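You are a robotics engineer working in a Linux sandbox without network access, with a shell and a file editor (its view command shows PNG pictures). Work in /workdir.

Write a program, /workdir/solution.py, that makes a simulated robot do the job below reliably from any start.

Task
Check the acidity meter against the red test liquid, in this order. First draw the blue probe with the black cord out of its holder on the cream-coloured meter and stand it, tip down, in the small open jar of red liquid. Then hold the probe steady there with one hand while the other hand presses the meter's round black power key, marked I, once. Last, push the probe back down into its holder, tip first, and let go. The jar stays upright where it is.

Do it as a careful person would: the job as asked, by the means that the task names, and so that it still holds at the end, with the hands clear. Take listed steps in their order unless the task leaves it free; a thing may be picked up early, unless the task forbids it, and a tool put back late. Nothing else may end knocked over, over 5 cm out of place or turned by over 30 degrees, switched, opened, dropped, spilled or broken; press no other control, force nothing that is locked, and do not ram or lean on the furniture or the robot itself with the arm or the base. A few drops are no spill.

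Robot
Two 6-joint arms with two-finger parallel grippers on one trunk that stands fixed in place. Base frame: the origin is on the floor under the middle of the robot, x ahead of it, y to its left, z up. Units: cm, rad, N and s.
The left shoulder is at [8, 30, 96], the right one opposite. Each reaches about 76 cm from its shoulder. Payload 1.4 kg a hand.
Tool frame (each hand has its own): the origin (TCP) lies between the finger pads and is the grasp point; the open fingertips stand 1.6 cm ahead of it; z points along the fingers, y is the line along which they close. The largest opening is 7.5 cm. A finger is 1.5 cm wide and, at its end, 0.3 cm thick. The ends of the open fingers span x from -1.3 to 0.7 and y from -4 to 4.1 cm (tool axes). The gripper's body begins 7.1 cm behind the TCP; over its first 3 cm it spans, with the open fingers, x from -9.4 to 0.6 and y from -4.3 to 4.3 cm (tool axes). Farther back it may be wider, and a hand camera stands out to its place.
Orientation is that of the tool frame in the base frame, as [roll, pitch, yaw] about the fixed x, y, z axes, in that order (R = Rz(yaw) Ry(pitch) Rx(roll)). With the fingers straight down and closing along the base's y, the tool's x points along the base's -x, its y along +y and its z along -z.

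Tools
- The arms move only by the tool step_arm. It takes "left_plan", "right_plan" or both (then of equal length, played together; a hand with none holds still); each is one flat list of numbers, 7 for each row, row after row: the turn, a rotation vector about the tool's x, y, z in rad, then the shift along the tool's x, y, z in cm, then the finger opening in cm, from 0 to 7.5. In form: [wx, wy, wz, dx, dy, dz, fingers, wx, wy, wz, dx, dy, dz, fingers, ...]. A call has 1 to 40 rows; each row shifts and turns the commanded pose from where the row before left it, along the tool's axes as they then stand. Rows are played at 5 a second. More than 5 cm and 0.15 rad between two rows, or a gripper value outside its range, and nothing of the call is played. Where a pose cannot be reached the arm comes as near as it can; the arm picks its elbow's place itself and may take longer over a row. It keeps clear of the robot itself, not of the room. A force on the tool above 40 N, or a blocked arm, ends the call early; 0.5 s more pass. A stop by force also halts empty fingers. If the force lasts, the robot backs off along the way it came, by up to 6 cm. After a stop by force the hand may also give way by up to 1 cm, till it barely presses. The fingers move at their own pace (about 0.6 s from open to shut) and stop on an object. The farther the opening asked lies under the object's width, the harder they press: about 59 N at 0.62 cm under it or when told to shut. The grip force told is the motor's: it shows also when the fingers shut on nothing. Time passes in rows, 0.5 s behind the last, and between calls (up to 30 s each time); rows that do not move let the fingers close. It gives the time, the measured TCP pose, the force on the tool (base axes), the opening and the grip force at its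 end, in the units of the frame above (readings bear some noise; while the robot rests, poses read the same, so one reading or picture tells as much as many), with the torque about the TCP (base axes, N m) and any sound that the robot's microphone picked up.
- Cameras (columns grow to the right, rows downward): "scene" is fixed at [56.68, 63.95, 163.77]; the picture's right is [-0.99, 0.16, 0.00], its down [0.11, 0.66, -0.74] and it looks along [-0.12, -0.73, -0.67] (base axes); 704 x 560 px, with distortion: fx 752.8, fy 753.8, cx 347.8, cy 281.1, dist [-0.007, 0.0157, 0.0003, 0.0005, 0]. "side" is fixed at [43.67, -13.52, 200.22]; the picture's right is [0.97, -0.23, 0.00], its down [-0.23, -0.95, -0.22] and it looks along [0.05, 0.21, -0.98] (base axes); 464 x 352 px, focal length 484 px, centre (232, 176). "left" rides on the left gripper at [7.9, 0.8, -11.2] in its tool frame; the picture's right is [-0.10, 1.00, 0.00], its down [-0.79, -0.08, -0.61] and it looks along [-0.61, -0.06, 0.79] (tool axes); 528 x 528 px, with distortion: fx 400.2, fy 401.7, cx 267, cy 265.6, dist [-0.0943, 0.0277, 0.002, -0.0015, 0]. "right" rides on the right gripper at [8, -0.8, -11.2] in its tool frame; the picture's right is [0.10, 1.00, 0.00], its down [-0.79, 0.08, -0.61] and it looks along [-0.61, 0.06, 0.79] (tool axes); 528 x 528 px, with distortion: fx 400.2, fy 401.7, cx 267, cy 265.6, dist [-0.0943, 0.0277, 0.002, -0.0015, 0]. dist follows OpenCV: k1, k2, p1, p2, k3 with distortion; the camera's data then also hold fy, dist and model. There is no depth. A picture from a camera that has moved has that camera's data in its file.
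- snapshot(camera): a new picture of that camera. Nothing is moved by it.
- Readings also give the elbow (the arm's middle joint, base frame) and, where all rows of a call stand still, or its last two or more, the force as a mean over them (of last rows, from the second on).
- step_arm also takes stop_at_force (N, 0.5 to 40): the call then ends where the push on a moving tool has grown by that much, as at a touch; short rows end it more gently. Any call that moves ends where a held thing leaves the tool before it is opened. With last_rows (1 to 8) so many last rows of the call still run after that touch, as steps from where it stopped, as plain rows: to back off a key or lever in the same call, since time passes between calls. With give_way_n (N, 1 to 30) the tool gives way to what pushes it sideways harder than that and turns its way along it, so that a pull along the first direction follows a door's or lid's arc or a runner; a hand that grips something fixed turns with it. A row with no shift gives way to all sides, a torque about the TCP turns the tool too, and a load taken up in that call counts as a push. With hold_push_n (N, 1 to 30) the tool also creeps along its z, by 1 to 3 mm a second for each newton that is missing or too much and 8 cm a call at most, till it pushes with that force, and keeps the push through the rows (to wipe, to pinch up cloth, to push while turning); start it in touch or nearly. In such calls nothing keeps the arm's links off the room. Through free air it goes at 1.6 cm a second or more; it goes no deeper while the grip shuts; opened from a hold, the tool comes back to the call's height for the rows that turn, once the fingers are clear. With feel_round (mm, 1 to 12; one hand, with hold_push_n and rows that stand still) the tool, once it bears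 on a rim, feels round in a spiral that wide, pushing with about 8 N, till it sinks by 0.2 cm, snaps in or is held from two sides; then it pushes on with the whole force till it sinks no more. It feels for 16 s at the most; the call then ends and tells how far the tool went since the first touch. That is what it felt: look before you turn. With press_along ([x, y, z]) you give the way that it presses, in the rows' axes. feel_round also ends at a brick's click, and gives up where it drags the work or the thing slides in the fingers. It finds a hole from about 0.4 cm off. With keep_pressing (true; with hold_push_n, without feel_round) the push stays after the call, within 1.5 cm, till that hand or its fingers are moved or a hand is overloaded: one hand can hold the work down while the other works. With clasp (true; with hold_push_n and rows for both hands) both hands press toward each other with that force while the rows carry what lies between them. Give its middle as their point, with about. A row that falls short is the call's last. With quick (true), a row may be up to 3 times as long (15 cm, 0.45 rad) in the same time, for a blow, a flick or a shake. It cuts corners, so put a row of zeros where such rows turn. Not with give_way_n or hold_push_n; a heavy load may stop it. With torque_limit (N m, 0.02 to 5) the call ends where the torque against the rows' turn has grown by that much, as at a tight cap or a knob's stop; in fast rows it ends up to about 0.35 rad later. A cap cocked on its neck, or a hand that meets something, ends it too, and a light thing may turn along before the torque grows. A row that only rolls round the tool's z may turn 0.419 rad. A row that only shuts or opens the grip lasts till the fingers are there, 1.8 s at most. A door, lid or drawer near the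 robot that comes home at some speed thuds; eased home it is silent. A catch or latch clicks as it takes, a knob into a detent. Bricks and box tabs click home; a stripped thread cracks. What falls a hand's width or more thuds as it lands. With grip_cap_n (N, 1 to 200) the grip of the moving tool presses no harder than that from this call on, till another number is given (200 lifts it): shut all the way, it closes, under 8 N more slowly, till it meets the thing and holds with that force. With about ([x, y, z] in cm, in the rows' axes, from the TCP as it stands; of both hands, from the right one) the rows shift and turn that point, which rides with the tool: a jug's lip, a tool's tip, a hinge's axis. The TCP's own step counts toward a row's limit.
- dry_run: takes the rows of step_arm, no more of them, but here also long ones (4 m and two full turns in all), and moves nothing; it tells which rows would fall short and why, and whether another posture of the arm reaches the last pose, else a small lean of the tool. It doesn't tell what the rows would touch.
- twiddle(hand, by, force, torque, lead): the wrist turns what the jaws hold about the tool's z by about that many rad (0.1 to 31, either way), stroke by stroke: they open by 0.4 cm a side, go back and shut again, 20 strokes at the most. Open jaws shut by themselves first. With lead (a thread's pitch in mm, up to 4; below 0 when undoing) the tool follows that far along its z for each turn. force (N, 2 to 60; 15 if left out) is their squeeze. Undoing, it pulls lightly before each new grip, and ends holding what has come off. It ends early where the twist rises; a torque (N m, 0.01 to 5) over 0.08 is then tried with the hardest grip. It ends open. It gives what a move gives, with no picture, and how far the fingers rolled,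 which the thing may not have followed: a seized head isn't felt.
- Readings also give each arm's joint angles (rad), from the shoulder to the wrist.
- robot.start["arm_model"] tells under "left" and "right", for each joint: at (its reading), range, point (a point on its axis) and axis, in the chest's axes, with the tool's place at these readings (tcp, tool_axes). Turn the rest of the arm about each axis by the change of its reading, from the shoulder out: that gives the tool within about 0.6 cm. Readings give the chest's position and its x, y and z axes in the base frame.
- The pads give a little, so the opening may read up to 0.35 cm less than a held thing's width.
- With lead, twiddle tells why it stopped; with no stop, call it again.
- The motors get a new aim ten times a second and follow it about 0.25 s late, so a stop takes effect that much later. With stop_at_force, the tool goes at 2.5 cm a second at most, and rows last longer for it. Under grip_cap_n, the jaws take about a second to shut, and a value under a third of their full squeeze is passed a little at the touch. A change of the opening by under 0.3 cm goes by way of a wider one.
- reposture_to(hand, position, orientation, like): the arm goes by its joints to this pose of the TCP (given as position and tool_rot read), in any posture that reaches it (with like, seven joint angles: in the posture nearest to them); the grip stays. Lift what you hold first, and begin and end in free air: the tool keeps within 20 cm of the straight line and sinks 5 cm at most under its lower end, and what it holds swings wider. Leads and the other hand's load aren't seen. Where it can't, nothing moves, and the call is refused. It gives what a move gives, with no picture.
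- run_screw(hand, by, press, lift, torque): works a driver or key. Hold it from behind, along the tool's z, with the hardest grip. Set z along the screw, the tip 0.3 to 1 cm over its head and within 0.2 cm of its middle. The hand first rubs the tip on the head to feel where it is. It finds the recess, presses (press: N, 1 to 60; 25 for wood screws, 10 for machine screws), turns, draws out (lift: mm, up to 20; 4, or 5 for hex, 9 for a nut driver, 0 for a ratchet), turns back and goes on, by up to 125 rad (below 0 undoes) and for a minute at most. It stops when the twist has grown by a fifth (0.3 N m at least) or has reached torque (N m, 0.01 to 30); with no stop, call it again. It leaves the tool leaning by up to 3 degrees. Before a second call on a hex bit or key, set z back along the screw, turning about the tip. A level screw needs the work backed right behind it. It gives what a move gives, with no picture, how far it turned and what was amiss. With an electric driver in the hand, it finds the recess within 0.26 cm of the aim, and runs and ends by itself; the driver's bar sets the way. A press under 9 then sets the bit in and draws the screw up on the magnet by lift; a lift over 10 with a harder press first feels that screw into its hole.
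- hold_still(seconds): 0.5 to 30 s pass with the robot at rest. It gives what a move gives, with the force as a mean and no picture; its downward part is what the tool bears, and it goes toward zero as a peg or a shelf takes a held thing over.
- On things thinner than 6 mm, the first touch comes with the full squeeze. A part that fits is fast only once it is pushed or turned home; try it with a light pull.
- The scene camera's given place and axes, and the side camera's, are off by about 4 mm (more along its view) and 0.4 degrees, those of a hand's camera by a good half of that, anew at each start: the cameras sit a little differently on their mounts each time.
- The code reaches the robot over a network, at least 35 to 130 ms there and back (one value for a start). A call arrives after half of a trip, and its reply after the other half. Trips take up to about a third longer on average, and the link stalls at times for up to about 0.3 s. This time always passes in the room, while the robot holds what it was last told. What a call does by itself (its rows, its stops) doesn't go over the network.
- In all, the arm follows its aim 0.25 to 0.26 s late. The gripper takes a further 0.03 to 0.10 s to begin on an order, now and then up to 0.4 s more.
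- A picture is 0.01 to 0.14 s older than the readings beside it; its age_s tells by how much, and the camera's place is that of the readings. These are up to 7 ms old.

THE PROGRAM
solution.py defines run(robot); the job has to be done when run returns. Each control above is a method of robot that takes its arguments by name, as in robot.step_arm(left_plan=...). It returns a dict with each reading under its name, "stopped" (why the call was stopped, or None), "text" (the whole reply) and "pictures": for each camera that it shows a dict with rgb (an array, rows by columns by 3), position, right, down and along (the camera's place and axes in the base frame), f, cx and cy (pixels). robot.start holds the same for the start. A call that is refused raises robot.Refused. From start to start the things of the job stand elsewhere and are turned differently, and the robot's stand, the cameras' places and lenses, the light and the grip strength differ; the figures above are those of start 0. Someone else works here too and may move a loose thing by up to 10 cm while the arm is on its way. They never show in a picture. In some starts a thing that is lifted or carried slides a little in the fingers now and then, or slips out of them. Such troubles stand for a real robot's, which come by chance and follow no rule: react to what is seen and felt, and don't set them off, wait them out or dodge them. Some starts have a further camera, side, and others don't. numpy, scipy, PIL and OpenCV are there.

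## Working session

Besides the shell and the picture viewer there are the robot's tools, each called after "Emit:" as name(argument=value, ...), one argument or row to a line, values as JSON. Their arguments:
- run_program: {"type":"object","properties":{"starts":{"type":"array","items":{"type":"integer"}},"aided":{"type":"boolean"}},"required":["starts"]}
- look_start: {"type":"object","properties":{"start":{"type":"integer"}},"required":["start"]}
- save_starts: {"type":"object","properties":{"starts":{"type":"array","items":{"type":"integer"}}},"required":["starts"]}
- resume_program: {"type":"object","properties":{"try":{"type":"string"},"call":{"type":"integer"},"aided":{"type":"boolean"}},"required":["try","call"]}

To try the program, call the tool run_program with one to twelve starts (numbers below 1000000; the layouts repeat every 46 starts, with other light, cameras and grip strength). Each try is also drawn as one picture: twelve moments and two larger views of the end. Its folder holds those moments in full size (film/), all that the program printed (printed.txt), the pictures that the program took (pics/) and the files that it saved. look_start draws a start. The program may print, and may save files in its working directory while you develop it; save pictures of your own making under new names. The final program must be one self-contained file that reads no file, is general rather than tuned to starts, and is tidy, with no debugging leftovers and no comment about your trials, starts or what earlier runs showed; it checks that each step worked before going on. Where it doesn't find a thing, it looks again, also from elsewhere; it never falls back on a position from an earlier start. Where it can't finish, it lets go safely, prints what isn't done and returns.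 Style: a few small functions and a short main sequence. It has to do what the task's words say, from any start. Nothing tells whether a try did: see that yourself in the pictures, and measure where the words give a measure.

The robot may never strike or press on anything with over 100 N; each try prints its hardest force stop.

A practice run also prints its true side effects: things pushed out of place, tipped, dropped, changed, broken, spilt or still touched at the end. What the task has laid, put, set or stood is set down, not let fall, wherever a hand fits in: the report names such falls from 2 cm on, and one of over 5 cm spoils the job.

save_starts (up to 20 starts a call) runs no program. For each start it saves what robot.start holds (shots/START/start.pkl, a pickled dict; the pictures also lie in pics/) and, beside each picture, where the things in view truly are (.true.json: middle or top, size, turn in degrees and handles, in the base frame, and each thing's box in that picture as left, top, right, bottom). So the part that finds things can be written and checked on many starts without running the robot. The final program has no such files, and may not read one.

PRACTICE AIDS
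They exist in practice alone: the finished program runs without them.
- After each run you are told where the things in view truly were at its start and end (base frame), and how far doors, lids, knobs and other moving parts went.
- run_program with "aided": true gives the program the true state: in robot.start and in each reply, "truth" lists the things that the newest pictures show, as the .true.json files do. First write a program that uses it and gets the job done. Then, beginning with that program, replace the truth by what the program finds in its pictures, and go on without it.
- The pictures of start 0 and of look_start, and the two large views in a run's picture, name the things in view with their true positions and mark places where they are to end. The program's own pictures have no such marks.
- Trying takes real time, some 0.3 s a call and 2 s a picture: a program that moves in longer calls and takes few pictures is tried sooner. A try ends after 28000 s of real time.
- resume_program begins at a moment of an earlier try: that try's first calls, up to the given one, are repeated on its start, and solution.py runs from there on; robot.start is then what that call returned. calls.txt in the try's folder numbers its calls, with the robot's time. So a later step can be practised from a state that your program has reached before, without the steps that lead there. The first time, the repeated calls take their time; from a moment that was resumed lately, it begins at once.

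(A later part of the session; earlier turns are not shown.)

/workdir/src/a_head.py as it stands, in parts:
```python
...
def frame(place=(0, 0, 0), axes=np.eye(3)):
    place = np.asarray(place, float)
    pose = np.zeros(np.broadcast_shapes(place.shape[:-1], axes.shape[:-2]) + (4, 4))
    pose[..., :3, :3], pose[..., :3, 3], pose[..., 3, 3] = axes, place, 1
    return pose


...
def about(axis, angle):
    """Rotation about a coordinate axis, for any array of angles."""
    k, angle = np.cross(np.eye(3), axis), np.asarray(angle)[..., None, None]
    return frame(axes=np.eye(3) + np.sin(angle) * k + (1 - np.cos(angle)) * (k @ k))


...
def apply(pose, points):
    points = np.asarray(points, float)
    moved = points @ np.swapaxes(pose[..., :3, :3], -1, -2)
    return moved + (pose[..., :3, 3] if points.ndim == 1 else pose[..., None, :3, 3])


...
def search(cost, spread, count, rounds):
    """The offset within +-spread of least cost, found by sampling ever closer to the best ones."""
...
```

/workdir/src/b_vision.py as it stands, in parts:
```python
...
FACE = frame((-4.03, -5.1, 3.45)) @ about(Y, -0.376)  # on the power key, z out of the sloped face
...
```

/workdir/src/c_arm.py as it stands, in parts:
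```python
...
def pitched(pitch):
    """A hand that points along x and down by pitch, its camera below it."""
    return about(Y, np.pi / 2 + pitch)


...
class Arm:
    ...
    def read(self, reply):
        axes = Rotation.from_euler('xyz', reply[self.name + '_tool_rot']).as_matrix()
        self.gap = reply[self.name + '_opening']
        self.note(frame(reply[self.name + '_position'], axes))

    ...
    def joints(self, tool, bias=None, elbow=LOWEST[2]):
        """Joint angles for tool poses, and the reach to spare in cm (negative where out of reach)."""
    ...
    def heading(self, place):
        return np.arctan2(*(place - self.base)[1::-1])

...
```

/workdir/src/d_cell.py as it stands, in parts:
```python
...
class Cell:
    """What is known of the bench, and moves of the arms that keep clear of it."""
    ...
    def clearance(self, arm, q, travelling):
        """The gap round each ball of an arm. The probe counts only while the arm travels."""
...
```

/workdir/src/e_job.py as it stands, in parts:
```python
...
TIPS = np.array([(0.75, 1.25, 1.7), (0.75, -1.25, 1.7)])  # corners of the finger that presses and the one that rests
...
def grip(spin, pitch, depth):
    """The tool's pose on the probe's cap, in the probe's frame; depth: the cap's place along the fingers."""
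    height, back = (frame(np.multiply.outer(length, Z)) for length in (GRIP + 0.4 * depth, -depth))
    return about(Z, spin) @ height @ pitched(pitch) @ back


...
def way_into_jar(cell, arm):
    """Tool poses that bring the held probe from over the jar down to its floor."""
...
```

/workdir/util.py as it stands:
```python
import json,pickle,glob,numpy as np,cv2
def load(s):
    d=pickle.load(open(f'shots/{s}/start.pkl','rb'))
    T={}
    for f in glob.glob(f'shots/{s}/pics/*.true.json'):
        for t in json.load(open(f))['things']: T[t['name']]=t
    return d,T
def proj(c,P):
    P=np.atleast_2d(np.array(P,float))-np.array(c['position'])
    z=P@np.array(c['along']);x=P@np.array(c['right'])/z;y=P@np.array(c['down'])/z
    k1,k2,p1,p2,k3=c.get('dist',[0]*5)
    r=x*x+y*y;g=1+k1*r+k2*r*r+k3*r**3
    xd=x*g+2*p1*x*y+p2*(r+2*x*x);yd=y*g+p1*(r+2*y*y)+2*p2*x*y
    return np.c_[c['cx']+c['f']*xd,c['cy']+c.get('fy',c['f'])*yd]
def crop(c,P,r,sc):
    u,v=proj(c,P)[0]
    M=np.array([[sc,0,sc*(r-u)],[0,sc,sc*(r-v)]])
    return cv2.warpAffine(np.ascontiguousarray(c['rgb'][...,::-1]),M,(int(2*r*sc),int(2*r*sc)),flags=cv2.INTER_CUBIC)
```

```bash
cd /workdir && for t in s48 s83; do echo == $t; grep -v "steer" mock/$t.txt | grep -n "TROUBLE\|choose\|^.\{10\} *[a-z_]* \(left\|right\)$" | cut -c1-150 | awk -F: '$1>18' | head -48; done
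```

```text
== s48
19: 19    34        choose r [ 0.21 -0.1   8.12 -0.07  0.02] cost 1.3 gap 4.9 spare 3.9
25: 24    43      choose_carrier
26: 24    43        TROUBLE choose the left arm has no room there 
27: 24    43          choose r [-0.   -0.09 -0.31  0.12  0.19] cost 4.8 gap 2.0 spare 0.9
28: 24    43      take right
29: 24    43        watch left
30: 24    43            choose l [-0.21 -0.27  8.73  0.08  0.03] cost 2.4 gap 7.4 spare 1.8
34: 29    51          choose r [ 0.  -0.   0.1] cost 3.0 gap 1.9 spare 1.2
37: 35    60          choose r [ 0.   -0.    0.07] cost 3.0 gap 1.8 spare 1.2
40: 37    70      lift_out right
41: 37    70          choose r [-0.    0.12 -0.03] cost 1.8 gap 2.3 spare 1.5
45: 43    78    stand_in_jar right
46: 43    78      carry right
48: 44    84          choose r [-0.11  0.01] cost 0.0 gap 3.4 spare 6.6
50: 46    96        watch left
51: 46    96            choose l [-0.22 -0.05  2.31  0.    0.03] cost 0.3 gap 4.8 spare 11.0
53: 47   101      line_up right
56: 51   101          choose r [-0.11  0.01] cost 0.0 gap 3.4 spare 6.6
59: 58   106          choose r [-0.1   0.01] cost 0.0 gap 3.4 spare 6.6
60: 58   106        choose r [-0.11  0.01] cost 0.0 gap 3.4 spare 6.6
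61: 58   106      settle_in_jar right
65: 65   116    let_go right
67: 66   118        choose r [-0.07] cost 0.0 gap 3.5 spare 3.1
70: 71   123    hold_in_jar left
71: 71   123      take left
72: 71   123        watch right
74: 72   125            choose r [ 0.36 -0.02  1.29 -0.06  0.02] cost 0.3 gap 8.8 spare 9.6
78: 77   135          choose l [-0.44 -0.07  0.02] cost 0.9 gap 3.0 spare 12.0
81: 82   140          choose l [-0.44 -0.07  0.03] cost 0.9 gap 3.0 spare 12.0
84: 84   146        choose l [0. 0.] cost 0.0 gap 3.9 spare 13.3
86: 86   157      settle_in_jar left
90: 93   162    press_key right
92: 94   164      hover right
93: 94   164          choose r [-0.17  0.01 -0.02] cost 25.7 gap 0.8 spare 1.4
97: 98   170      press right
98: 98   170          choose r [-0.2   0.01 -0.02] cost 25.7 gap 0.7 spare 1.4
101:104   182      hover right
102:104   182          choose r [-0.18  0.01 -0.03] cost 25.7 gap 0.8 spare 1.4
107:109   187    watch right
109:110   188        choose r [ 0.56  0.05  0.68 -0.01  0.01] cost 5.0 gap 6.1 spare 5.9
111:111   195    let_go left
113:112   197        choose l [0.] cost 0.0 gap 3.7 spare 11.3
117:117   202      choose_carrier
118:117   202        TROUBLE choose the left arm has no room there 
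119:117   202          choose r [-0.01  0.1  -0.29  0.12  0.41] cost 5.1 gap 2.2 spare 1.0
120:117   202      hold_in_jar right
121:117   202        take right
122:117   202          watch left
== s83
19: 19    33        choose r [ 0.24 -0.12 10.49  0.01  0.02] cost 1.9 gap 5.3 spare 3.4
25: 24    43      choose_carrier
26: 24    43          choose l [ 0.01  0.09 -0.39  0.27  0.28] cost 23.8 gap 1.1 spare 0.1
27: 24    43        TROUBLE choose the right arm has no room there 
28: 24    43      take left
29: 24    43        watch right
30: 24    43            choose r [ 0.18 -0.18  9.16 -0.06  0.14] cost 2.5 gap 5.2 spare 1.8
34: 29    50          choose l [ 0.  -0.  -0.1] cost 19.4 gap 0.6 spare 0.2
37: 35    60          choose l [ 0.   -0.   -0.11] cost 19.4 gap 0.6 spare 0.2
40: 38    72      lift_out left
41: 38    72          choose l [ 0.    0.18 -0.03] cost 9.4 gap 1.0 spare 0.6
45: 44    82    stand_in_jar left
46: 44    82      carry left
48: 45    88          choose l [-0.    0.15] cost 2.1 gap 2.7 spare 6.6
50: 46    94        watch right
51: 46    94            choose r [ 0.13 -0.05  4.81 -0.03 -0.01] cost 0.4 gap 5.2 spare 8.1
53: 47    99      line_up left
56: 51    99          choose l [-0.    0.15] cost 2.1 gap 2.6 spare 6.6
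59: 59   105          choose l [0.   0.15] cost 2.1 gap 2.7 spare 6.6
60: 59   105        choose l [-0.    0.15] cost 2.1 gap 2.7 spare 6.6
61: 59   105      settle_in_jar left
65: 66   114    press_key right
67: 67   115      hover right
68: 67   115        TROUBLE choose the right arm has no room there 
71: 68   117    let_go left
73: 69   119        choose l [0.4] cost 0.3 gap 3.3 spare 12.0
80: 79   138    hold_in_jar left
81: 79   138      take left
82: 79   138        watch right
84: 80   140            choose r [ 0.33 -0.02  0.97  0.01  0.04] cost 0.3 gap 11.0 spare 3.6
88: 85   147          choose l [-0.36  0.   -0.06] cost 0.5 gap 3.2 spare 5.4
91: 90   154          choose l [-0.37 -0.   -0.02] cost 0.5 gap 3.1 spare 5.4
94: 92   161        choose l [-0.15  0.15] cost 2.1 gap 2.6 spare 6.4
96: 94   172      settle_in_jar left
100:101   176    press_key right
102:102   178      hover right
103:102   178        TROUBLE choose the right arm has no room there 
106:103   180    let_go left
108:104   181        choose l [0.41] cost 0.3 gap 3.3 spare 11.8
115:113   200    hold_in_jar left
116:113   200      take left
117:113   200        watch right
119:114   202            choose r [0.29 0.02 1.12 0.01 0.02] cost 0.3 gap 11.4 spare 2.6
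123:119   209          choose l [-0.37 -0.    0.09] cost 0.5 gap 3.2 spare 5.4
126:124   217          choose l [-0.38 -0.    0.04] cost 0.5 gap 3.2 spare 5.3
129:126   224        choose l [-0.26  0.15] cost 2.2 gap 2.6 spare 6.0
131:128   233      settle_in_jar left
135:135   238    press_key right
```

```bash
cd /workdir && grep -v "steer" mock/s48.txt | sed -n 120,175p | cut -c1-170; echo; grep -v "steer" mock/s53.txt | sed -n 50,72p | cut -c1-170
```

```text
117   202      hold_in_jar right
117   202        take right
117   202          watch left
118   203              gap l 7.5
118   203              choose l [-0.31 -0.01  0.52  0.    0.04] cost 0.3 gap 9.0 spare 8.0
119   210              follow l [-39.35   8.77  16.72] [-62.  48.   0.] el 1.38 lag [-0. -0.  0. -0. -0. -0.] gap 7.5 err [-0. -0. -0.]
122   210          jar [-34.22  -2.4 ] None 
123   212            gap r 4.5
123   212          TROUBLE choose the right arm has no room there 
123   212  clear_hands
124   216      follow r [-54.5 -32.6  25. ] [-17.  57.  -0.] el 1.43 lag [-0.  0. -0.  0. -0. -0.] gap 4.5 err [-0.  0.  0.]
125   222      follow l [-54.5  47.4  25. ] [17. 57.  0.] el 1.43 lag [ 0. -0.  0. -0.  0.  0.] gap 7.5 err [-0. -0. -0.]
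127   222    jar [-34.22  -2.4 ] None 
127   222  put_back
127   222    fetch
127   222      choose_carrier
127   222        TROUBLE choose the left arm has no room there 
127   222          choose r [ 0.01 -0.11 -0.3   0.11 -0.22] cost 5.1 gap 2.1 spare 1.1
127   222      hold_in_jar right
127   222        take right
127   222          watch left
127   222              choose l [-0.33 -0.02  0.99  0.    0.03] cost 0.3 gap 11.6 spare 8.6
128   227              follow l [-39.45   9.38  16.75] [-64.  46.   0.] el 1.42 lag [-0. -0.  0. -0. -0. -0.] gap 7.5 err [ 0. -0. -0.]
131   227          jar [-34.22  -2.4 ] None 
132   229            gap r 4.5
132   229          TROUBLE choose the right arm has no room there 
132   229  clear_hands
133   234      follow l [-54.5  47.4  25. ] [17. 57.  0.] el 1.43 lag [ 0. -0.  0. -0.  0.  0.] gap 7.5 err [-0. -0. -0.]
135   234    jar [-34.22  -2.4 ] None 
135   234  put_back
135   234    fetch
135   234      choose_carrier
135   234        TROUBLE choose the left arm has no room there 
135   234          choose r [-0.03  0.1  -0.3   0.09  0.11] cost 5.0 gap 2.1 spare 1.0
135   234      hold_in_jar right
135   234        take right
135   234          watch left
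135   234              choose l [-0.29 -0.01 -0.56  0.01  0.05] cost 0.3 gap 10.0 spare 8.0
136   239              follow l [-39.02   7.93  16.04] [-61.  48.   0.] el 1.37 lag [-0. -0.  0. -0. -0. -0.] gap 7.5 err [ 0. -0. -0.]
139   239          jar [-34.22  -2.4 ] None 
140   241            gap r 4.5
140   241          TROUBLE choose the right arm has no room there 
140   241  clear_hands
141   247      follow l [-54.5  47.4  25. ] [17. 57.  0.] el 1.43 lag [ 0. -0.  0. -0.  0.  0.] gap 7.5 err [-0. -0. -0.]
143   247    jar [-34.22  -2.4 ] None 

 45    87        watch right
 45    87            choose r [ 0.15 -0.11  3.82 -0.03  0.01] cost 0.4 gap 5.2 spare 13.0
 46    91            follow r [-28.76 -12.65  17.06] [18. 40. -1.] el 1.93 lag [ 0. -0.  0. -0.  0.  0.] gap 7.5 err [ 0.  0. -0.]
 46    91      line_up left
 50    91        jar [-13.41  -7.32] None 
 50    91        held [-0.13  0.   12.64] pitch -6 gap 1.45
 50    91          choose l [0.   0.09] cost 0.7 gap 3.0 spare 3.0
 58    97        jar [-13.41  -7.32] None 
 58    97        held [-0.13  0.   12.64] pitch -6 gap 1.45
 58    97          choose l [-0.    0.09] cost 0.7 gap 3.0 spare 3.0
 58    97        choose l [0.01 0.09] cost 0.7 gap 3.0 spare 3.0
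 58    97      settle_in_jar left
 59   103          follow l [-13.62  -7.11   0.91] [-45.  -1.   0.] el 1.19 lag [ 0. -0. -0.  0.  0. -0.] gap 1.45 err [-0. -0. -0.]
 65   106        jar [-13.41  -7.32] None 
 65   106        held [-0.13  0.   12.64] pitch -6 gap 1.45
 65   106    press_key right
 66   108        gap r 2.2
 66   108      hover right
 66   108        TROUBLE choose the right arm has no room there 
 66   108  clear_hands
 67   109      gap l 1.45
 67   109    let_go left
 68   111        gap l 4.5
```

```bash
cd /workdir && export OMP_NUM_THREADS=1 OPENBLAS_NUM_THREADS=1 && cat > sweep2.py <<'E'
import sys,numpy as np
from mock import one
from multiprocessing import Pool
P=[(68.5,-22.4),(68.5,-12.4),(68.5,-2.4),(68.5,7.6),(73.5,-7.4),(73.5,-2.4),(73.5,2.6),(78.5,-2.4)]
J=[(-12.5,-4),(-15,-6),(-18,-7.5),(-22,-8.3)]
jobs=[(k,None,1,(*o,*j),f't{k}') for k,(o,j) in enumerate((o,j) for o in P for j in J)]
with Pool(2) as p: p.starmap(one,jobs,1)
E
timeout 570 python sweep2.py > sweep2.txt 2>&1; grep -v "^no side\|^Not" sweep2.txt | sed 's/cleared [0-9]* //g' | cut -c1-130 | sort -t't' -k2 -n
python - <<'E'
import glob,re,numpy as np
# lean direction of the probe after it was let go in the jar
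out=[]
for f in sorted(glob.glob('runs/03[0-4]_*/log.txt')):
    L=open(f).read().split('\n');arm=None
    for i,l in enumerate(L):
        if ' let_go ' in l and 'TROUBLE' not in l:
            for m in L[i+1:i+22]:
                g=re.search(r' probe \[(.*?)\] tip \[(.*?)\] tilt ([\d.]+) \[(.*?)\]',m)
                if g:
                    c,t=np.array(g[1].split(),float),np.array(g[2].split(),float)
                    if t[0]<-8 and max(map(float,g[4].split()))>.25 and float(g[3])>8: out.append((f[5:-8],round(np.degrees(np.arctan2(*(c-t)[1::-1]))),float(g[3])));break
print(len(out),sorted(o[1] for o in out));print([o for o in out if abs(o[1])>70])
E
```

```text
Not done: the reading in the red liquid (the right arm has no room there).
Not done: the reading in the red liquid (the right arm has no room there).
Not done: the reading in the red liquid (the right arm has no room there).
Not done: the reading in the red liquid (the right arm has no room there).
Not done: the reading in the red liquid (the right arm has no room there).
Not done: the reading in the red liquid (the right arm has no room there).
Not done: the reading in the red liquid (the right arm has no room there).
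Not done: the reading in the red liquid (the right arm has no room there).
Not done: the reading in the red liquid (the right arm has no room there).
Not done: the reading in the red liquid (the right arm has no room there).
Not done: the reading in the red liquid (the right arm has no room there).
Not done: the reading in the red liquid (the right arm has no room there).
Not done: the reading in the red liquid (the right arm has no room there).
Not done: the reading in the red liquid (the right arm has no room there).
Not done: the reading in the red liquid (the right arm has no room there).
Not done: the reading in the red liquid (the right arm has no room there).
Not done: the reading in the red liquid (the right arm has no room there).
Not done: the reading in the red liquid (the right arm has no room there).
t0 [ 68.5 -22.4] [-12.5  -4. ] swap t 431 pics 131 cpu 13 gap 0.8 cost 17.0 [' choose the right arm has no room there ', ' choose 
t1 [ 68.5 -22.4] [-15.  -6.] swap t 418 pics 131 cpu 14 gap 0.8 cost 9.5 [' choose the right arm has no room there ', ' choose the
t2 [ 68.5 -22.4] [-18.   -7.5] swap t 312 pics 102 cpu 11 gap 0.4 cost 88.5 []
t3 [ 68.5 -22.4] [-22.   -8.3] swap t 314 pics 102 cpu 12 gap 0.4 cost 40.5 []
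t4 [ 68.5 -12.4] [-12.5  -4. ] swap t 353 pics 116 cpu 10 gap 1.7 cost 5.4 [' choose the right arm has no room there ', ' choose t
t5 [ 68.5 -12.4] [-15.  -6.] swap t 352 pics 116 cpu 10 gap 1.8 cost 5.1 [' choose the right arm has no room there ', ' choose the
t6 [ 68.5 -12.4] [-18.   -7.5] swap t 351 pics 116 cpu 9 gap 1.8 cost 5.1 [' choose the right arm has no room there ', ' choose th
t7 [ 68.5 -12.4] [-22.   -8.3]      t 208 pics 72 cpu 9 gap 0.4 cost 40.8 []
t8 [68.5 -2.4] [-12.5  -4. ] swap t 349 pics 116 cpu 13 gap 2.8 cost 2.2 [' choose the right arm has no room there ', ' choose the
t9 [68.5 -2.4] [-15.  -6.] swap t 344 pics 116 cpu 13 gap 2.6 cost 2.5 [' choose the right arm has no room there ', ' choose the r
t10 [68.5 -2.4] [-18.   -7.5] swap t 334 pics 116 cpu 13 gap 2.5 cost 1.8 [' choose the right arm has no room there ', ' choose th
t11 [68.5 -2.4] [-22.   -8.3]      t 211 pics 72 cpu 11 gap 0.4 cost 39.5 []
t12 [68.5  7.6] [-12.5  -4. ] swap t 351 pics 116 cpu 19 gap 1.9 cost 6.9 [' choose the right arm has no room there ', ' choose th
t13 [68.5  7.6] [-15.  -6.] swap t 347 pics 116 cpu 20 gap 1.8 cost 4.7 [' choose the right arm has no room there ', ' choose the 
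t14 [68.5  7.6] [-18.   -7.5]      t 207 pics 72 cpu 15 gap 0.3 cost 144.6 []
t15 [68.5  7.6] [-22.   -8.3]      t 206 pics 72 cpu 15 gap 0.3 cost 109.3 []
t16 [73.5 -7.4] [-12.5  -4. ] swap t 412 pics 131 cpu 11 gap 0.4 cost 18.8 [' choose the right arm has no room there ', ' choose t
t17 [73.5 -7.4] [-15.  -6.] swap t 411 pics 131 cpu 11 gap 0.7 cost 18.9 [' choose the right arm has no room there ', ' choose the
t18 [73.5 -7.4] [-18.   -7.5] swap t 291 pics 102 cpu 12 gap 0.3 cost 140.9 []
t19 [73.5 -7.4] [-22.   -8.3] swap t 305 pics 102 cpu 12 gap 0.4 cost 96.2 []
t20 [73.5 -2.4] [-12.5  -4. ] swap t 350 pics 116 cpu 9 gap 1.5 cost 13.2 [' choose the right arm has no room there ', ' choose th
t21 [73.5 -2.4] [-15.  -6.] swap t 349 pics 116 cpu 9 gap 1.9 cost 5.6 [' choose the right arm has no room there ', ' choose the r
t22 [73.5 -2.4] [-18.   -7.5]      t 212 pics 72 cpu 9 gap 0.3 cost 138.6 []
t23 [73.5 -2.4] [-22.   -8.3]      t 214 pics 72 cpu 10 gap 0.4 cost 72.6 []
t24 [73.5  2.6] [-12.5  -4. ] swap t 355 pics 116 cpu 13 gap 0.6 cost 26.8 [' choose the right arm has no room there ', ' choose t
t25 [73.5  2.6] [-15.  -6.] swap t 352 pics 116 cpu 13 gap 0.5 cost 18.4 [' choose the right arm has no room there ', ' choose the
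t26 [73.5  2.6] [-18.   -7.5]      t 210 pics 72 cpu 13 gap 0.3 cost 133.7 []
t27 [73.5  2.6] [-22.   -8.3]      t 216 pics 72 cpu 13 gap 0.3 cost 101.3 []
t28 [78.5 -2.4] [-12.5  -4. ] swap t 385 pics 116 cpu 10 gap 0.3 cost 149.7 [' choose the right arm has no room there ', ' choose 
t29 [78.5 -2.4] [-15.  -6.] swap t 427 pics 131 cpu 11 gap 0.2 cost 140.9 [' choose the right arm has no room there ', ' choose th
t30 [78.5 -2.4] [-18.   -7.5] swap t 300 pics 102 cpu 11 gap 0.0 cost 140.9 []
t31 [78.5 -2.4] [-22.   -8.3] swap t 304 pics 102 cpu 12 gap 0.3 cost 140.9 []
45 [-178, -148, -131, -125, -118, -107, -47, -31, -20, -8, -8, -4, 0, 0, 4, 5, 5, 5, 8, 9, 11, 11, 11, 16, 22, 23, 25, 28, 28, 29, 29, 38, 38, 42, 47, 47, 51, 52, 59, 63, 70, 73, 88, 97, 115]
[('030_start165', 88, 20.0), ('030_start211', -125, 35.1), ('030_start211', 73, 19.2), ('030_start211', -148, 10.2), ('030_start211', -131, 23.1), ('030_start219', 115, 10.9), ('031_start187', -107, 23.6), ('031_start211', -118, 18.9), ('033_start66', 97, 9.9), ('033_start76', -178, 11.7)]
```

```bash
cd /workdir && export OMP_NUM_THREADS=1 OPENBLAS_NUM_THREADS=1 && cat > t40.py <<'E'
import sys
from util import load
src=''.join(open(f'src/{p}.py').read() for p in['a_head','b_vision','c_arm','d_cell','e_job'])
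exec(src)
d,T=load(0)
class R: start=d
def setup(o,j):
    c=Cell(R());c.meter=frame((*o,90));c.jar=frame((o[0]+j[0],o[1]+j[1],90))
    for a in(c.left,c.right): a.q=a.exact=a.home
    c.left.held=np.linalg.inv(grip(0,0.0,0));c.left.q=c.left.exact=c.left.joints(way_into_jar(c,c.left)[-1])[0];c.right.opening=2.2
    return c
def keyposes(cell,arm,x):
    face=cell.meter@FACE
    hand = about(Z, arm.heading(face[:3, 3]) + x[:, 0]) @ pitched(0.46 + x[:, 1])
    nx, ny, _ = (face[:3, 2] @ hand[:, :3, :3]).T
    spot = frame(apply(face, np.outer(x[:, 2], X) - 0.15 * Z))
    flat = spot @ hand @ about(Z, np.arctan(ny / nx)) @ frame(-TIPS[0])
    rolled = flat @ frame(TIPS[1]) @ about(Z, 0.16 / np.hypot(nx, ny)) @ frame(-TIPS[1])
    return frame(0.7 * Z) @ rolled
if __name__=='__main__':
  np.set_printoptions(precision=2,suppress=True,linewidth=200)
  g=np.array([(a,b,0) for a in np.arange(-1.4,1.41,.04) for b in np.arange(-.1,.7,.02)])
  for o in [(68.5,-22.4),(68.5,-12.4),(68.5,-2.4),(68.5,7.6),(73.5,-7.4),(73.5,2.6),(78.5,-2.4)]:
    for j in [(-14,-3),(-12.5,-4),(-15,-6),(-18,-7.5)]:
        c=setup(o,j);a=c.right;q,sp=a.joints(keyposes(c,a,g));G=c.clearance(a,q,False)
        gap=G[:,5+10:].min(1);gap=np.minimum(gap,G[:,:5].min(1));ok=(sp>0)&(G.min(1)>.2)
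        if not ok.any(): 
            k=np.argmax(np.minimum(G.min(1),sp*.2));print(o,j,'none',g[k,:2],G[k].min().round(1),G[k].argmin(),sp[k].round(1));continue
        k=np.argmax(np.where(ok,np.minimum(gap,sp+1),-9));print(o,j,'best',g[k,:2],'gap',gap[k].round(1),'all',G[k].min().round(1),'spare',sp[k].round(1),'yaw range',g[ok,0].min().round(2),g[ok,0].max().round(2),'yaw',np.degrees(a.heading((c.meter@FACE)[:3,3])+g[k,0]).round())
E
python t40.py
```

```text
(68.5, -22.4) (-14, -3) best [0.12 0.26] gap 1.2 all 0.2 spare 5.8 yaw range 0.04 0.24 yaw 9.0
(68.5, -22.4) (-12.5, -4) none [0.12 0.3 ] 0.2 10 4.7
(68.5, -22.4) (-15, -6) none [-0.28  0.52] 0.1 24 3.4
(68.5, -22.4) (-18, -7.5) best [-0.28  0.46] gap 1.8 all 0.2 spare 3.9 yaw range -0.32 -0.12 yaw -14.0
(68.5, -12.4) (-14, -3) best [-0.04  0.24] gap 0.5 all 0.2 spare 5.7 yaw range -0.08 -0.04 yaw 10.0
(68.5, -12.4) (-12.5, -4) none [-0.16  0.66] -0.1 5 0.5
(68.5, -12.4) (-15, -6) none [-0.4   0.58] 0.1 10 2.5
(68.5, -12.4) (-18, -7.5) best [-0.44  0.44] gap 1.5 all 0.2 spare 3.1 yaw range -0.48 -0.28 yaw -13.0
(68.5, -2.4) (-14, -3) best [-0.2   0.24] gap 0.5 all 0.2 spare 3.2 yaw range -0.24 -0.2 yaw 10.0
(68.5, -2.4) (-12.5, -4) none [-0.48  0.62] -0.1 5 0.5
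(68.5, -2.4) (-15, -6) none [-0.56  0.58] 0.0 10 0.1
(68.5, -2.4) (-18, -7.5) best [-0.56  0.4 ] gap 1.6 all 0.2 spare 0.6 yaw range -0.64 -0.44 yaw -11.0
(68.5, 7.6) (-14, -3) best [-0.32  0.2 ] gap 0.4 all 0.3 spare 0.0 yaw range -0.4 -0.32 yaw 11.0
(68.5, 7.6) (-12.5, -4) none [0.32 0.2 ] -0.3 10 -1.0
(68.5, 7.6) (-15, -6) none [-0.16  0.22] -0.0 23 -0.5
(68.5, 7.6) (-18, -7.5) none [-0.12  0.22] 0.1 10 -0.5
(73.5, -7.4) (-14, -3) best [-0.12  0.24] gap 0.5 all 0.3 spare 0.3 yaw range -0.16 -0.08 yaw 9.0
(73.5, -7.4) (-12.5, -4) none [0.52 0.12] -0.4 10 0.3
(73.5, -7.4) (-15, -6) none [0.12 0.24] 0.0 10 -0.4
(73.5, -7.4) (-18, -7.5) none [0.12 0.24] 0.0 10 -0.4
(73.5, 2.6) (-14, -3) none [-0.08 -0.08] 0.1 16 4.4
(73.5, 2.6) (-12.5, -4) none [0.32 0.1 ] -0.3 18 -0.9
(73.5, 2.6) (-15, -6) none [0.16 0.12] -0.1 16 -0.6
(73.5, 2.6) (-18, -7.5) none [0.04 0.12] -0.1 10 -0.3
(78.5, -2.4) (-14, -3) none [ 0.04 -0.1 ] 0.1 10 1.8
(78.5, -2.4) (-12.5, -4) none [ 0.2  -0.04] -0.5 16 0.0
(78.5, -2.4) (-15, -6) none [ 0.28 -0.04] -0.1 19 -0.4
(78.5, -2.4) (-18, -7.5) none [ 0.16 -0.02] 0.0 10 -0.2
```

```bash
cd /workdir && export OMP_NUM_THREADS=1 OPENBLAS_NUM_THREADS=1 && cat > t41.py <<'E'
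from t40 import *
np.set_printoptions(precision=2,suppress=True,linewidth=200)
g=np.array([(a,b,0) for a in np.arange(-1.4,1.41,.04) for b in np.arange(-.04,.7,.02)])
for o in [(68.5,-22.4),(68.5,-12.4),(68.5,-2.4),(68.5,7.6),(73.5,-7.4),(73.5,2.6),(78.5,-2.4)]:
    for j in [(-14,-3),(-12.5,-4),(-15,-6),(-18,-7.5)]:
        c=setup(o,j);a=c.right;q,sp=a.joints(keyposes(c,a,g));G=c.clearance(a,q,False);G[:,[5,10,6,11]]=9
        s=np.minimum(G.min(1),np.where(sp>0,9,sp));h=a.heading((c.meter@FACE)[:3,3]);out=''
        for side in(g[:,0]+h<.1,g[:,0]+h>=.1):
            k=np.argmax(np.where(side,s,-9));out+=f' | {g[k,:2]} yaw {np.degrees(h+g[k,0]):4.0f} gap {G[k].min():4.1f} b{G[k].argmin():2d} spare {sp[k]:4.1f}'
        print(f'{str(o):14}{str(j):12}',out)
E
python t41.py
```

```text
(68.5, -22.4) (-14, -3)     | [-0.2   0.62] yaw   -9 gap  1.3 b 9 spare  3.7 | [0.32 0.42] yaw   21 gap  2.3 b12 spare  0.5
(68.5, -22.4) (-12.5, -4)   | [-0.16  0.62] yaw   -7 gap  0.7 b26 spare  3.1 | [0.28 0.44] yaw   18 gap  1.4 b16 spare  0.1
(68.5, -22.4) (-15, -6)     | [-0.2  0.6] yaw   -9 gap  1.3 b15 spare  3.0 | [0.56 0.4 ] yaw   35 gap  2.4 b12 spare  0.1
(68.5, -22.4) (-18, -7.5)   | [-0.24  0.52] yaw  -11 gap  2.4 b12 spare  3.0 | [0.56 0.4 ] yaw   35 gap  2.4 b12 spare  0.1
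(68.5, -12.4) (-14, -3)     | [-0.36  0.62] yaw   -9 gap  1.2 b24 spare  2.1 | [0.12 0.42] yaw   19 gap  1.9 b24 spare  0.2
(68.5, -12.4) (-12.5, -4)   | [-0.24  0.64] yaw   -2 gap  0.4 b 9 spare  2.2 | [0.56 0.12] yaw   44 gap  0.2 b16 spare  5.4
(68.5, -12.4) (-15, -6)     | [-0.32  0.6 ] yaw   -6 gap  1.1 b15 spare  2.0 | [0.32 0.4 ] yaw   30 gap  1.8 b16 spare  0.2
(68.5, -12.4) (-18, -7.5)   | [-0.4   0.52] yaw  -11 gap  2.4 b12 spare  2.2 | [0.4  0.38] yaw   35 gap  2.4 b12 spare  0.4
(68.5, -2.4)  (-14, -3)     | [-0.48  0.62] yaw   -6 gap  1.1 b 9 spare  0.5 | [0.32 0.02] yaw   39 gap  1.6 b16 spare  7.0
(68.5, -2.4)  (-12.5, -4)   | [-0.48  0.62] yaw   -6 gap  0.0 b25 spare  0.5 | [0.4  0.08] yaw   44 gap  0.2 b18 spare  5.2
(68.5, -2.4)  (-15, -6)     | [-0.44  0.62] yaw   -4 gap  0.8 b17 spare  0.0 | [0.12 0.32] yaw   28 gap  1.2 b16 spare  0.4
(68.5, -2.4)  (-18, -7.5)   | [-0.6   0.46] yaw  -13 gap  2.2 b21 spare  0.1 | [0.2  0.32] yaw   33 gap  2.3 b12 spare  0.2
(68.5, 7.6)   (-14, -3)     | [-0.44  0.18] yaw    4 gap  0.2 b16 spare  0.4 | [0.2  0.02] yaw   41 gap  1.6 b18 spare  3.7
(68.5, 7.6)   (-12.5, -4)   | [-0.44  0.2 ] yaw    4 gap -1.5 b16 spare -0.1 | [0.28 0.08] yaw   45 gap  0.3 b16 spare  2.0
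(68.5, 7.6)   (-15, -6)     | [-0.52  0.22] yaw   -1 gap -1.4 b23 spare -0.6 | [0.24 0.  ] yaw   43 gap  1.0 b26 spare  4.0
(68.5, 7.6)   (-18, -7.5)   | [-0.56  0.2 ] yaw   -3 gap -0.7 b26 spare -0.3 | [0.04 0.18] yaw   31 gap  2.2 b12 spare  0.3
(73.5, -7.4)  (-14, -3)     | [-0.2  0.2] yaw    4 gap  0.0 b23 spare  1.5 | [0.44 0.04] yaw   41 gap  1.7 b26 spare  2.7
(73.5, -7.4)  (-12.5, -4)   | [-0.24  0.26] yaw    2 gap -1.3 b16 spare  0.1 | [0.52 0.1 ] yaw   45 gap  0.2 b26 spare  0.7
(73.5, -7.4)  (-15, -6)     | [-0.28  0.18] yaw   -1 gap -1.4 b21 spare  2.1 | [0.48 0.  ] yaw   43 gap  0.9 b16 spare  3.2
(73.5, -7.4)  (-18, -7.5)   | [-0.32  0.28] yaw   -3 gap -0.4 b26 spare -0.1 | [0.32 0.18] yaw   34 gap  2.2 b12 spare  0.3
(73.5, 2.6)   (-14, -3)     | [-0.32  0.12] yaw    5 gap -0.3 b16 spare  0.0 | [0.28 0.02] yaw   39 gap  1.6 b16 spare  1.2
(73.5, 2.6)   (-12.5, -4)   | [-0.32  0.1 ] yaw    5 gap -1.8 b16 spare  0.5 | [0.36 0.04] yaw   44 gap  0.1 b18 spare  0.2
(73.5, 2.6)   (-15, -6)     | [-0.32  0.16] yaw    5 gap -1.3 b19 spare -0.9 | [ 0.32 -0.02] yaw   42 gap  1.0 b18 spare  1.8
(73.5, 2.6)   (-18, -7.5)   | [-0.4   0.18] yaw    1 gap -1.4 b25 spare -1.4 | [0.2  0.08] yaw   35 gap  2.1 b12 spare  0.2
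(78.5, -2.4)  (-14, -3)     | [-0.24  0.02] yaw    4 gap -0.8 b16 spare -0.3 | [ 0.2  -0.04] yaw   30 gap  0.8 b16 spare  0.0
(78.5, -2.4)  (-12.5, -4)   | [-0.24  0.02] yaw    4 gap -2.0 b16 spare -0.3 | [ 0.2  -0.04] yaw   30 gap -0.5 b16 spare  0.0
(78.5, -2.4)  (-15, -6)     | [-0.24  0.12] yaw    4 gap -2.6 b19 spare -2.5 | [ 0.24 -0.04] yaw   32 gap -0.3 b19 spare -0.2
(78.5, -2.4)  (-18, -7.5)   | [-0.24  0.08] yaw    4 gap -2.3 b25 spare -1.6 | [ 0.2  -0.04] yaw   30 gap  0.3 b20 spare  0.0
```

```bash
cd /workdir && export OMP_NUM_THREADS=1 OPENBLAS_NUM_THREADS=1 && cat ed.py && grep -h -A1 " press right" runs/034_*/log.txt | grep choose | cut -c1-100; grep -h -A2 " press right" runs/03[34]_*/log.txt | grep follow | cut -c20-110; timeout 500 python mock.py 3:3.14 4:3.14 5:3.14 7:3.14 9:3.14 11:3.14 16:3.14 23:3.14 25:3.14 27:3.14 29:3.14 41:3.14 3:-2.2 4:-2.2 5:-2.2 7:-2.2 16:-2.2 27:-2.2 41:-2.2 3:2.2 4:2.2 5:2.2 16:2.2 27:2.2 41:2.2 3:-1.5 27:-1.5 3:1.6 27:1.6 | grep -v "^no side\|Not done" | sed 's/cleared [0-9]* //g' | cut -c1-130
```

```text
def sub(f,a,b,n=1):
    f={'a':'src/a_head.py','b':'src/b_vision.py','c':'src/c_arm.py','d':'src/d_cell.py','e':'src/e_job.py','z':'src/z_debug.py'}[f]
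    s=open(f).read(); assert s.count(a)==n,(f,a,s.count(a)); open(f,'w').write(s.replace(a,b))
101   199          choose r [-0.19 -0.02 -0.06] cost 43.9 gap 0.8 spare 0.2
 91   215          choose r [-0.18 -0.02 -0.05] cost 47.5 gap 0.8 spare 0.0
108   210          choose r [-0.24 -0.01 -0.04] cost 30.3 gap 0.8 spare 0.9
 86   194          choose r [-0.25  0.07 -0.02] cost 24.4 gap 0.7 spare 5.5
 75   149          choose r [-0.42  0.07 -0.03] cost 25.2 gap 0.7 spare 2.8
 81   142          choose r [-0.19  0.07 -0.03] cost 24.3 gap 0.7 spare 10.5
 77   182          choose r [-0.25  0.07 -0.02] cost 24.5 gap 0.7 spare 4.5
 74   136          choose r [-0.01  0.01 -0.08] cost 32.6 gap 0.4 spare 12.8
 60   138          choose r [-0.28  0.04 -0.04] cost 25.0 gap 0.8 spare 8.9
 71   146          choose r [-0.26  0.06 -0.03] cost 24.6 gap 0.7 spare 4.0
101   225          choose r [-0.16 -0.03 -0.05] cost 52.8 gap 0.8 spare 0.0
 64   136          choose r [-0.23  0.07 -0.03] cost 24.4 gap 0.7 spare 11.2
follow r [-5.22 -6.72  6.64] [ 8. 24. 11.] el 0.53 lag [-0.3  2.1 -2.7  1.6 -0.5 -0.3] gap 
follow r [-4.98 -6.66  6.31] [ 2. 29. 14.] el 1.55 lag [-0.1  0.7 -0.5  0.2 -0.2 -0.2] gap 
follow r [-4.94 -6.53  6.46] [ 1. 29. 15.] el 1.11 lag [-0.   0.8  0.1 -0.  -0.4 -0.1] gap 
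follow r [-4.56 -6.69  5.97] [15. 28.  7.] el 1.63 lag [-0.1 -1.1  0.9 -0.8 -0.2 -0.6] gap 
follow r [-4.91 -6.59  6.57] [ 4. 29. 13.] el 0.88 lag [-0.2  1.1 -1.   0.6  0.3  0.2] gap 
follow r [-4.82 -6.68  6.37] [ 5. 27. 12.] el 1.47 lag [ 0.3  0.7  0.3 -0.2  0.6  0.2] gap 
follow r [-4.83 -6.68  6.43] [ 2. 29. 14.] el 1.0 lag [-0.   0.6 -0.2  0.2  0.1  0.3] gap 2
follow r [-4.86 -6.67  6.31] [ 1. 29. 15.] el 1.6 lag [-0.1  0.6  0.1 -0.1  0.2  0.1] gap 2
follow r [-4.76 -6.5   6.2 ] [ 1. 29. 15.] el 1.57 lag [ 0.1  0.4 -0.2  0.2  0.3  0.3] gap 
follow r [-4.84 -6.85  6.32] [ 0. 29. 15.] el 1.2 lag [ 0.2  0.7 -0.   0.1  0.2  0.2] gap 2
follow r [-5.07 -6.67  6.05] [ 7. 24. 11.] el 0.53 lag [-0.1  0.3  0.7 -0.3  0.1  0.2] gap 
follow r [-5.13 -7.12  6.44] [ 9. 24. 11.] el 0.54 lag [ 0.   2.3 -3.5  1.9  0.3 -0. ] gap 
follow r [-5.25 -6.69  6.5 ] [ 7. 24. 11.] el 0.56 lag [-0.4  1.6 -1.8  0.9 -0.4  0.2] gap 
follow r [-5.11 -6.76  6.28] [ 7. 24. 11.] el 0.49 lag [ 0.2  0.3  0.4 -0.2  0.2  0.4] gap 
follow r [-5.11 -6.58  6.46] [ 5. 25. 11.] el 0.67 lag [-0.2  1.1 -0.8  0.2  0.2  0.2] gap 
follow r [-5.11 -6.48  6.52] [ 1. 29. 15.] el 1.18 lag [-0.2  1.2 -1.1  0.5  0.5  0.3] gap 
follow r [-4.87 -6.72  6.51] [ 5. 29. 13.] el 0.98 lag [-0.2  0.9  0.1 -0.1 -0.2 -0.2] gap 
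follow r [-4.91 -6.66  6.26] [ 1. 29. 15.] el 1.56 lag [ 0.2  0.5 -0.4  0.4  0.3  0.3] gap 
follow r [-4.92 -6.44  6.91] [ 1. 28. 15.] el 1.11 lag [-0.3  1.1 -0.5 -0.1  0.   0.1] gap 
follow r [-4.85 -6.73  6.42] [13. 25.  6.] el 1.71 lag [ 0.3  0.9  0.  -0.   0.4  0.4] gap 
follow r [-4.91 -6.71  6.21] [ 5. 27. 12.] el 1.46 lag [0.3 0.7 0.  0.  0.5 0.1] gap 2.15 e
follow r [-5.06 -6.66  6.48] [ 5. 29. 13.] el 1.09 lag [-0.2  1.2 -0.5  0.2 -0.2 -0.4] gap 
follow r [-4.84 -6.82  5.65] [10. 24. 10.] el 0.49 lag [-0.1 -0.3  0.9 -0.1 -0.3 -0.5] gap 
follow r [-5.   -6.62  6.32] [ 1. 29. 15.] el 1.59 lag [ 0.2  0.9 -0.1  0.1  0.4  0.4] gap 
4 [73.5 -7.4] [-12.9   5.5] swap t 303 pics 102 cpu 14 gap 0.7 cost 24.5 []
3 [78.5 -2.4] [-34.1   7.9] swap t 343 pics 102 cpu 14 gap 0.5 cost 141.4 []
5 [78.5 -2.4] [-33.1   0.4] swap t 248 pics 80 cpu 10 gap 0.5 cost 141.2 [' choose the right arm has no room there ', ' choose the
7 [78.5 -2.4] [-29.2   8.6] swap t 329 pics 102 cpu 14 gap 0.4 cost 153.1 []
9 [73.5 -7.4] [-16.    9.6] swap t 303 pics 102 cpu 13 gap 0.4 cost 31.2 []
11 [73.5 -7.4] [-13.4   4.5] swap t 303 pics 102 cpu 13 gap 0.3 cost 144.8 []
16 [73.5 -7.4] [-30.8  -1.5] swap t 319 pics 102 cpu 12 gap 0.7 cost 24.5 []
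23 [73.5 -7.4] [-29.3  12.5] swap t 301 pics 102 cpu 14 gap 0.7 cost 24.5 []
25 [73.5 -7.4] [-22.2  -4.1] swap t 317 pics 102 cpu 14 gap 0.4 cost 33.4 []
27 [78.5 -2.4] [-33.9  15.3] swap t 343 pics 102 cpu 14 gap 0.5 cost 144.5 []
29 [73.5 -7.4] [-32.8   1. ] swap t 319 pics 102 cpu 12 gap 0.7 cost 24.5 []
41 [ 68.5 -22.4] [-18.5  11.7] swap t 297 pics 102 cpu 12 gap 0.7 cost 24.1 []
3 [78.5 -2.4] [-34.1   7.9] swap t 249 pics 80 cpu 11 gap 0.5 cost 141.5 [' choose the right arm has no room there ', ' choose the
4 [73.5 -7.4] [-12.9   5.5] swap t 309 pics 102 cpu 13 gap 0.7 cost 24.5 []
5 [78.5 -2.4] [-33.1   0.4] swap t 254 pics 80 cpu 11 gap 0.3 cost 140.9 [' choose the right arm has no room there ', ' choose the
7 [78.5 -2.4] [-29.2   8.6] swap t 249 pics 80 cpu 12 gap 0.3 cost 153.6 [' choose the right arm has no room there ', ' choose the
16 [73.5 -7.4] [-30.8  -1.5] swap t 331 pics 102 cpu 11 gap 0.7 cost 24.5 []
27 [78.5 -2.4] [-33.9  15.3] swap t 243 pics 80 cpu 11 gap 0.5 cost 144.7 [' choose the right arm has no room there ', ' choose th
41 [ 68.5 -22.4] [-18.5  11.7] swap t 312 pics 102 cpu 11 gap 0.7 cost 24.1 []
4 [73.5 -7.4] [-12.9   5.5] swap t 317 pics 102 cpu 14 gap 0.7 cost 24.5 []
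3 [78.5 -2.4] [-34.1   7.9] swap t 333 pics 102 cpu 16 gap 0.5 cost 141.4 []
16 [73.5 -7.4] [-30.8  -1.5] swap t 318 pics 102 cpu 11 gap 0.6 cost 24.5 []
5 [78.5 -2.4] [-33.1   0.4] swap t 335 pics 102 cpu 14 gap 0.5 cost 140.9 []
27 [78.5 -2.4] [-33.9  15.3] swap t 318 pics 102 cpu 14 gap 0.4 cost 144.5 []
41 [ 68.5 -22.4] [-18.5  11.7] swap t 302 pics 102 cpu 12 gap 0.7 cost 24.1 []
3 [78.5 -2.4] [-34.1   7.9] swap t 330 pics 102 cpu 13 gap 0.5 cost 141.1 []
27 [78.5 -2.4] [-33.9  15.3] swap t 322 pics 102 cpu 13 gap 0.5 cost 144.5 []
27 [78.5 -2.4] [-33.9  15.3] swap t 312 pics 102 cpu 14 gap 0.5 cost 144.5 []
3 [78.5 -2.4] [-34.1   7.9] swap t 319 pics 102 cpu 15 gap 0.5 cost 141.4 []
```

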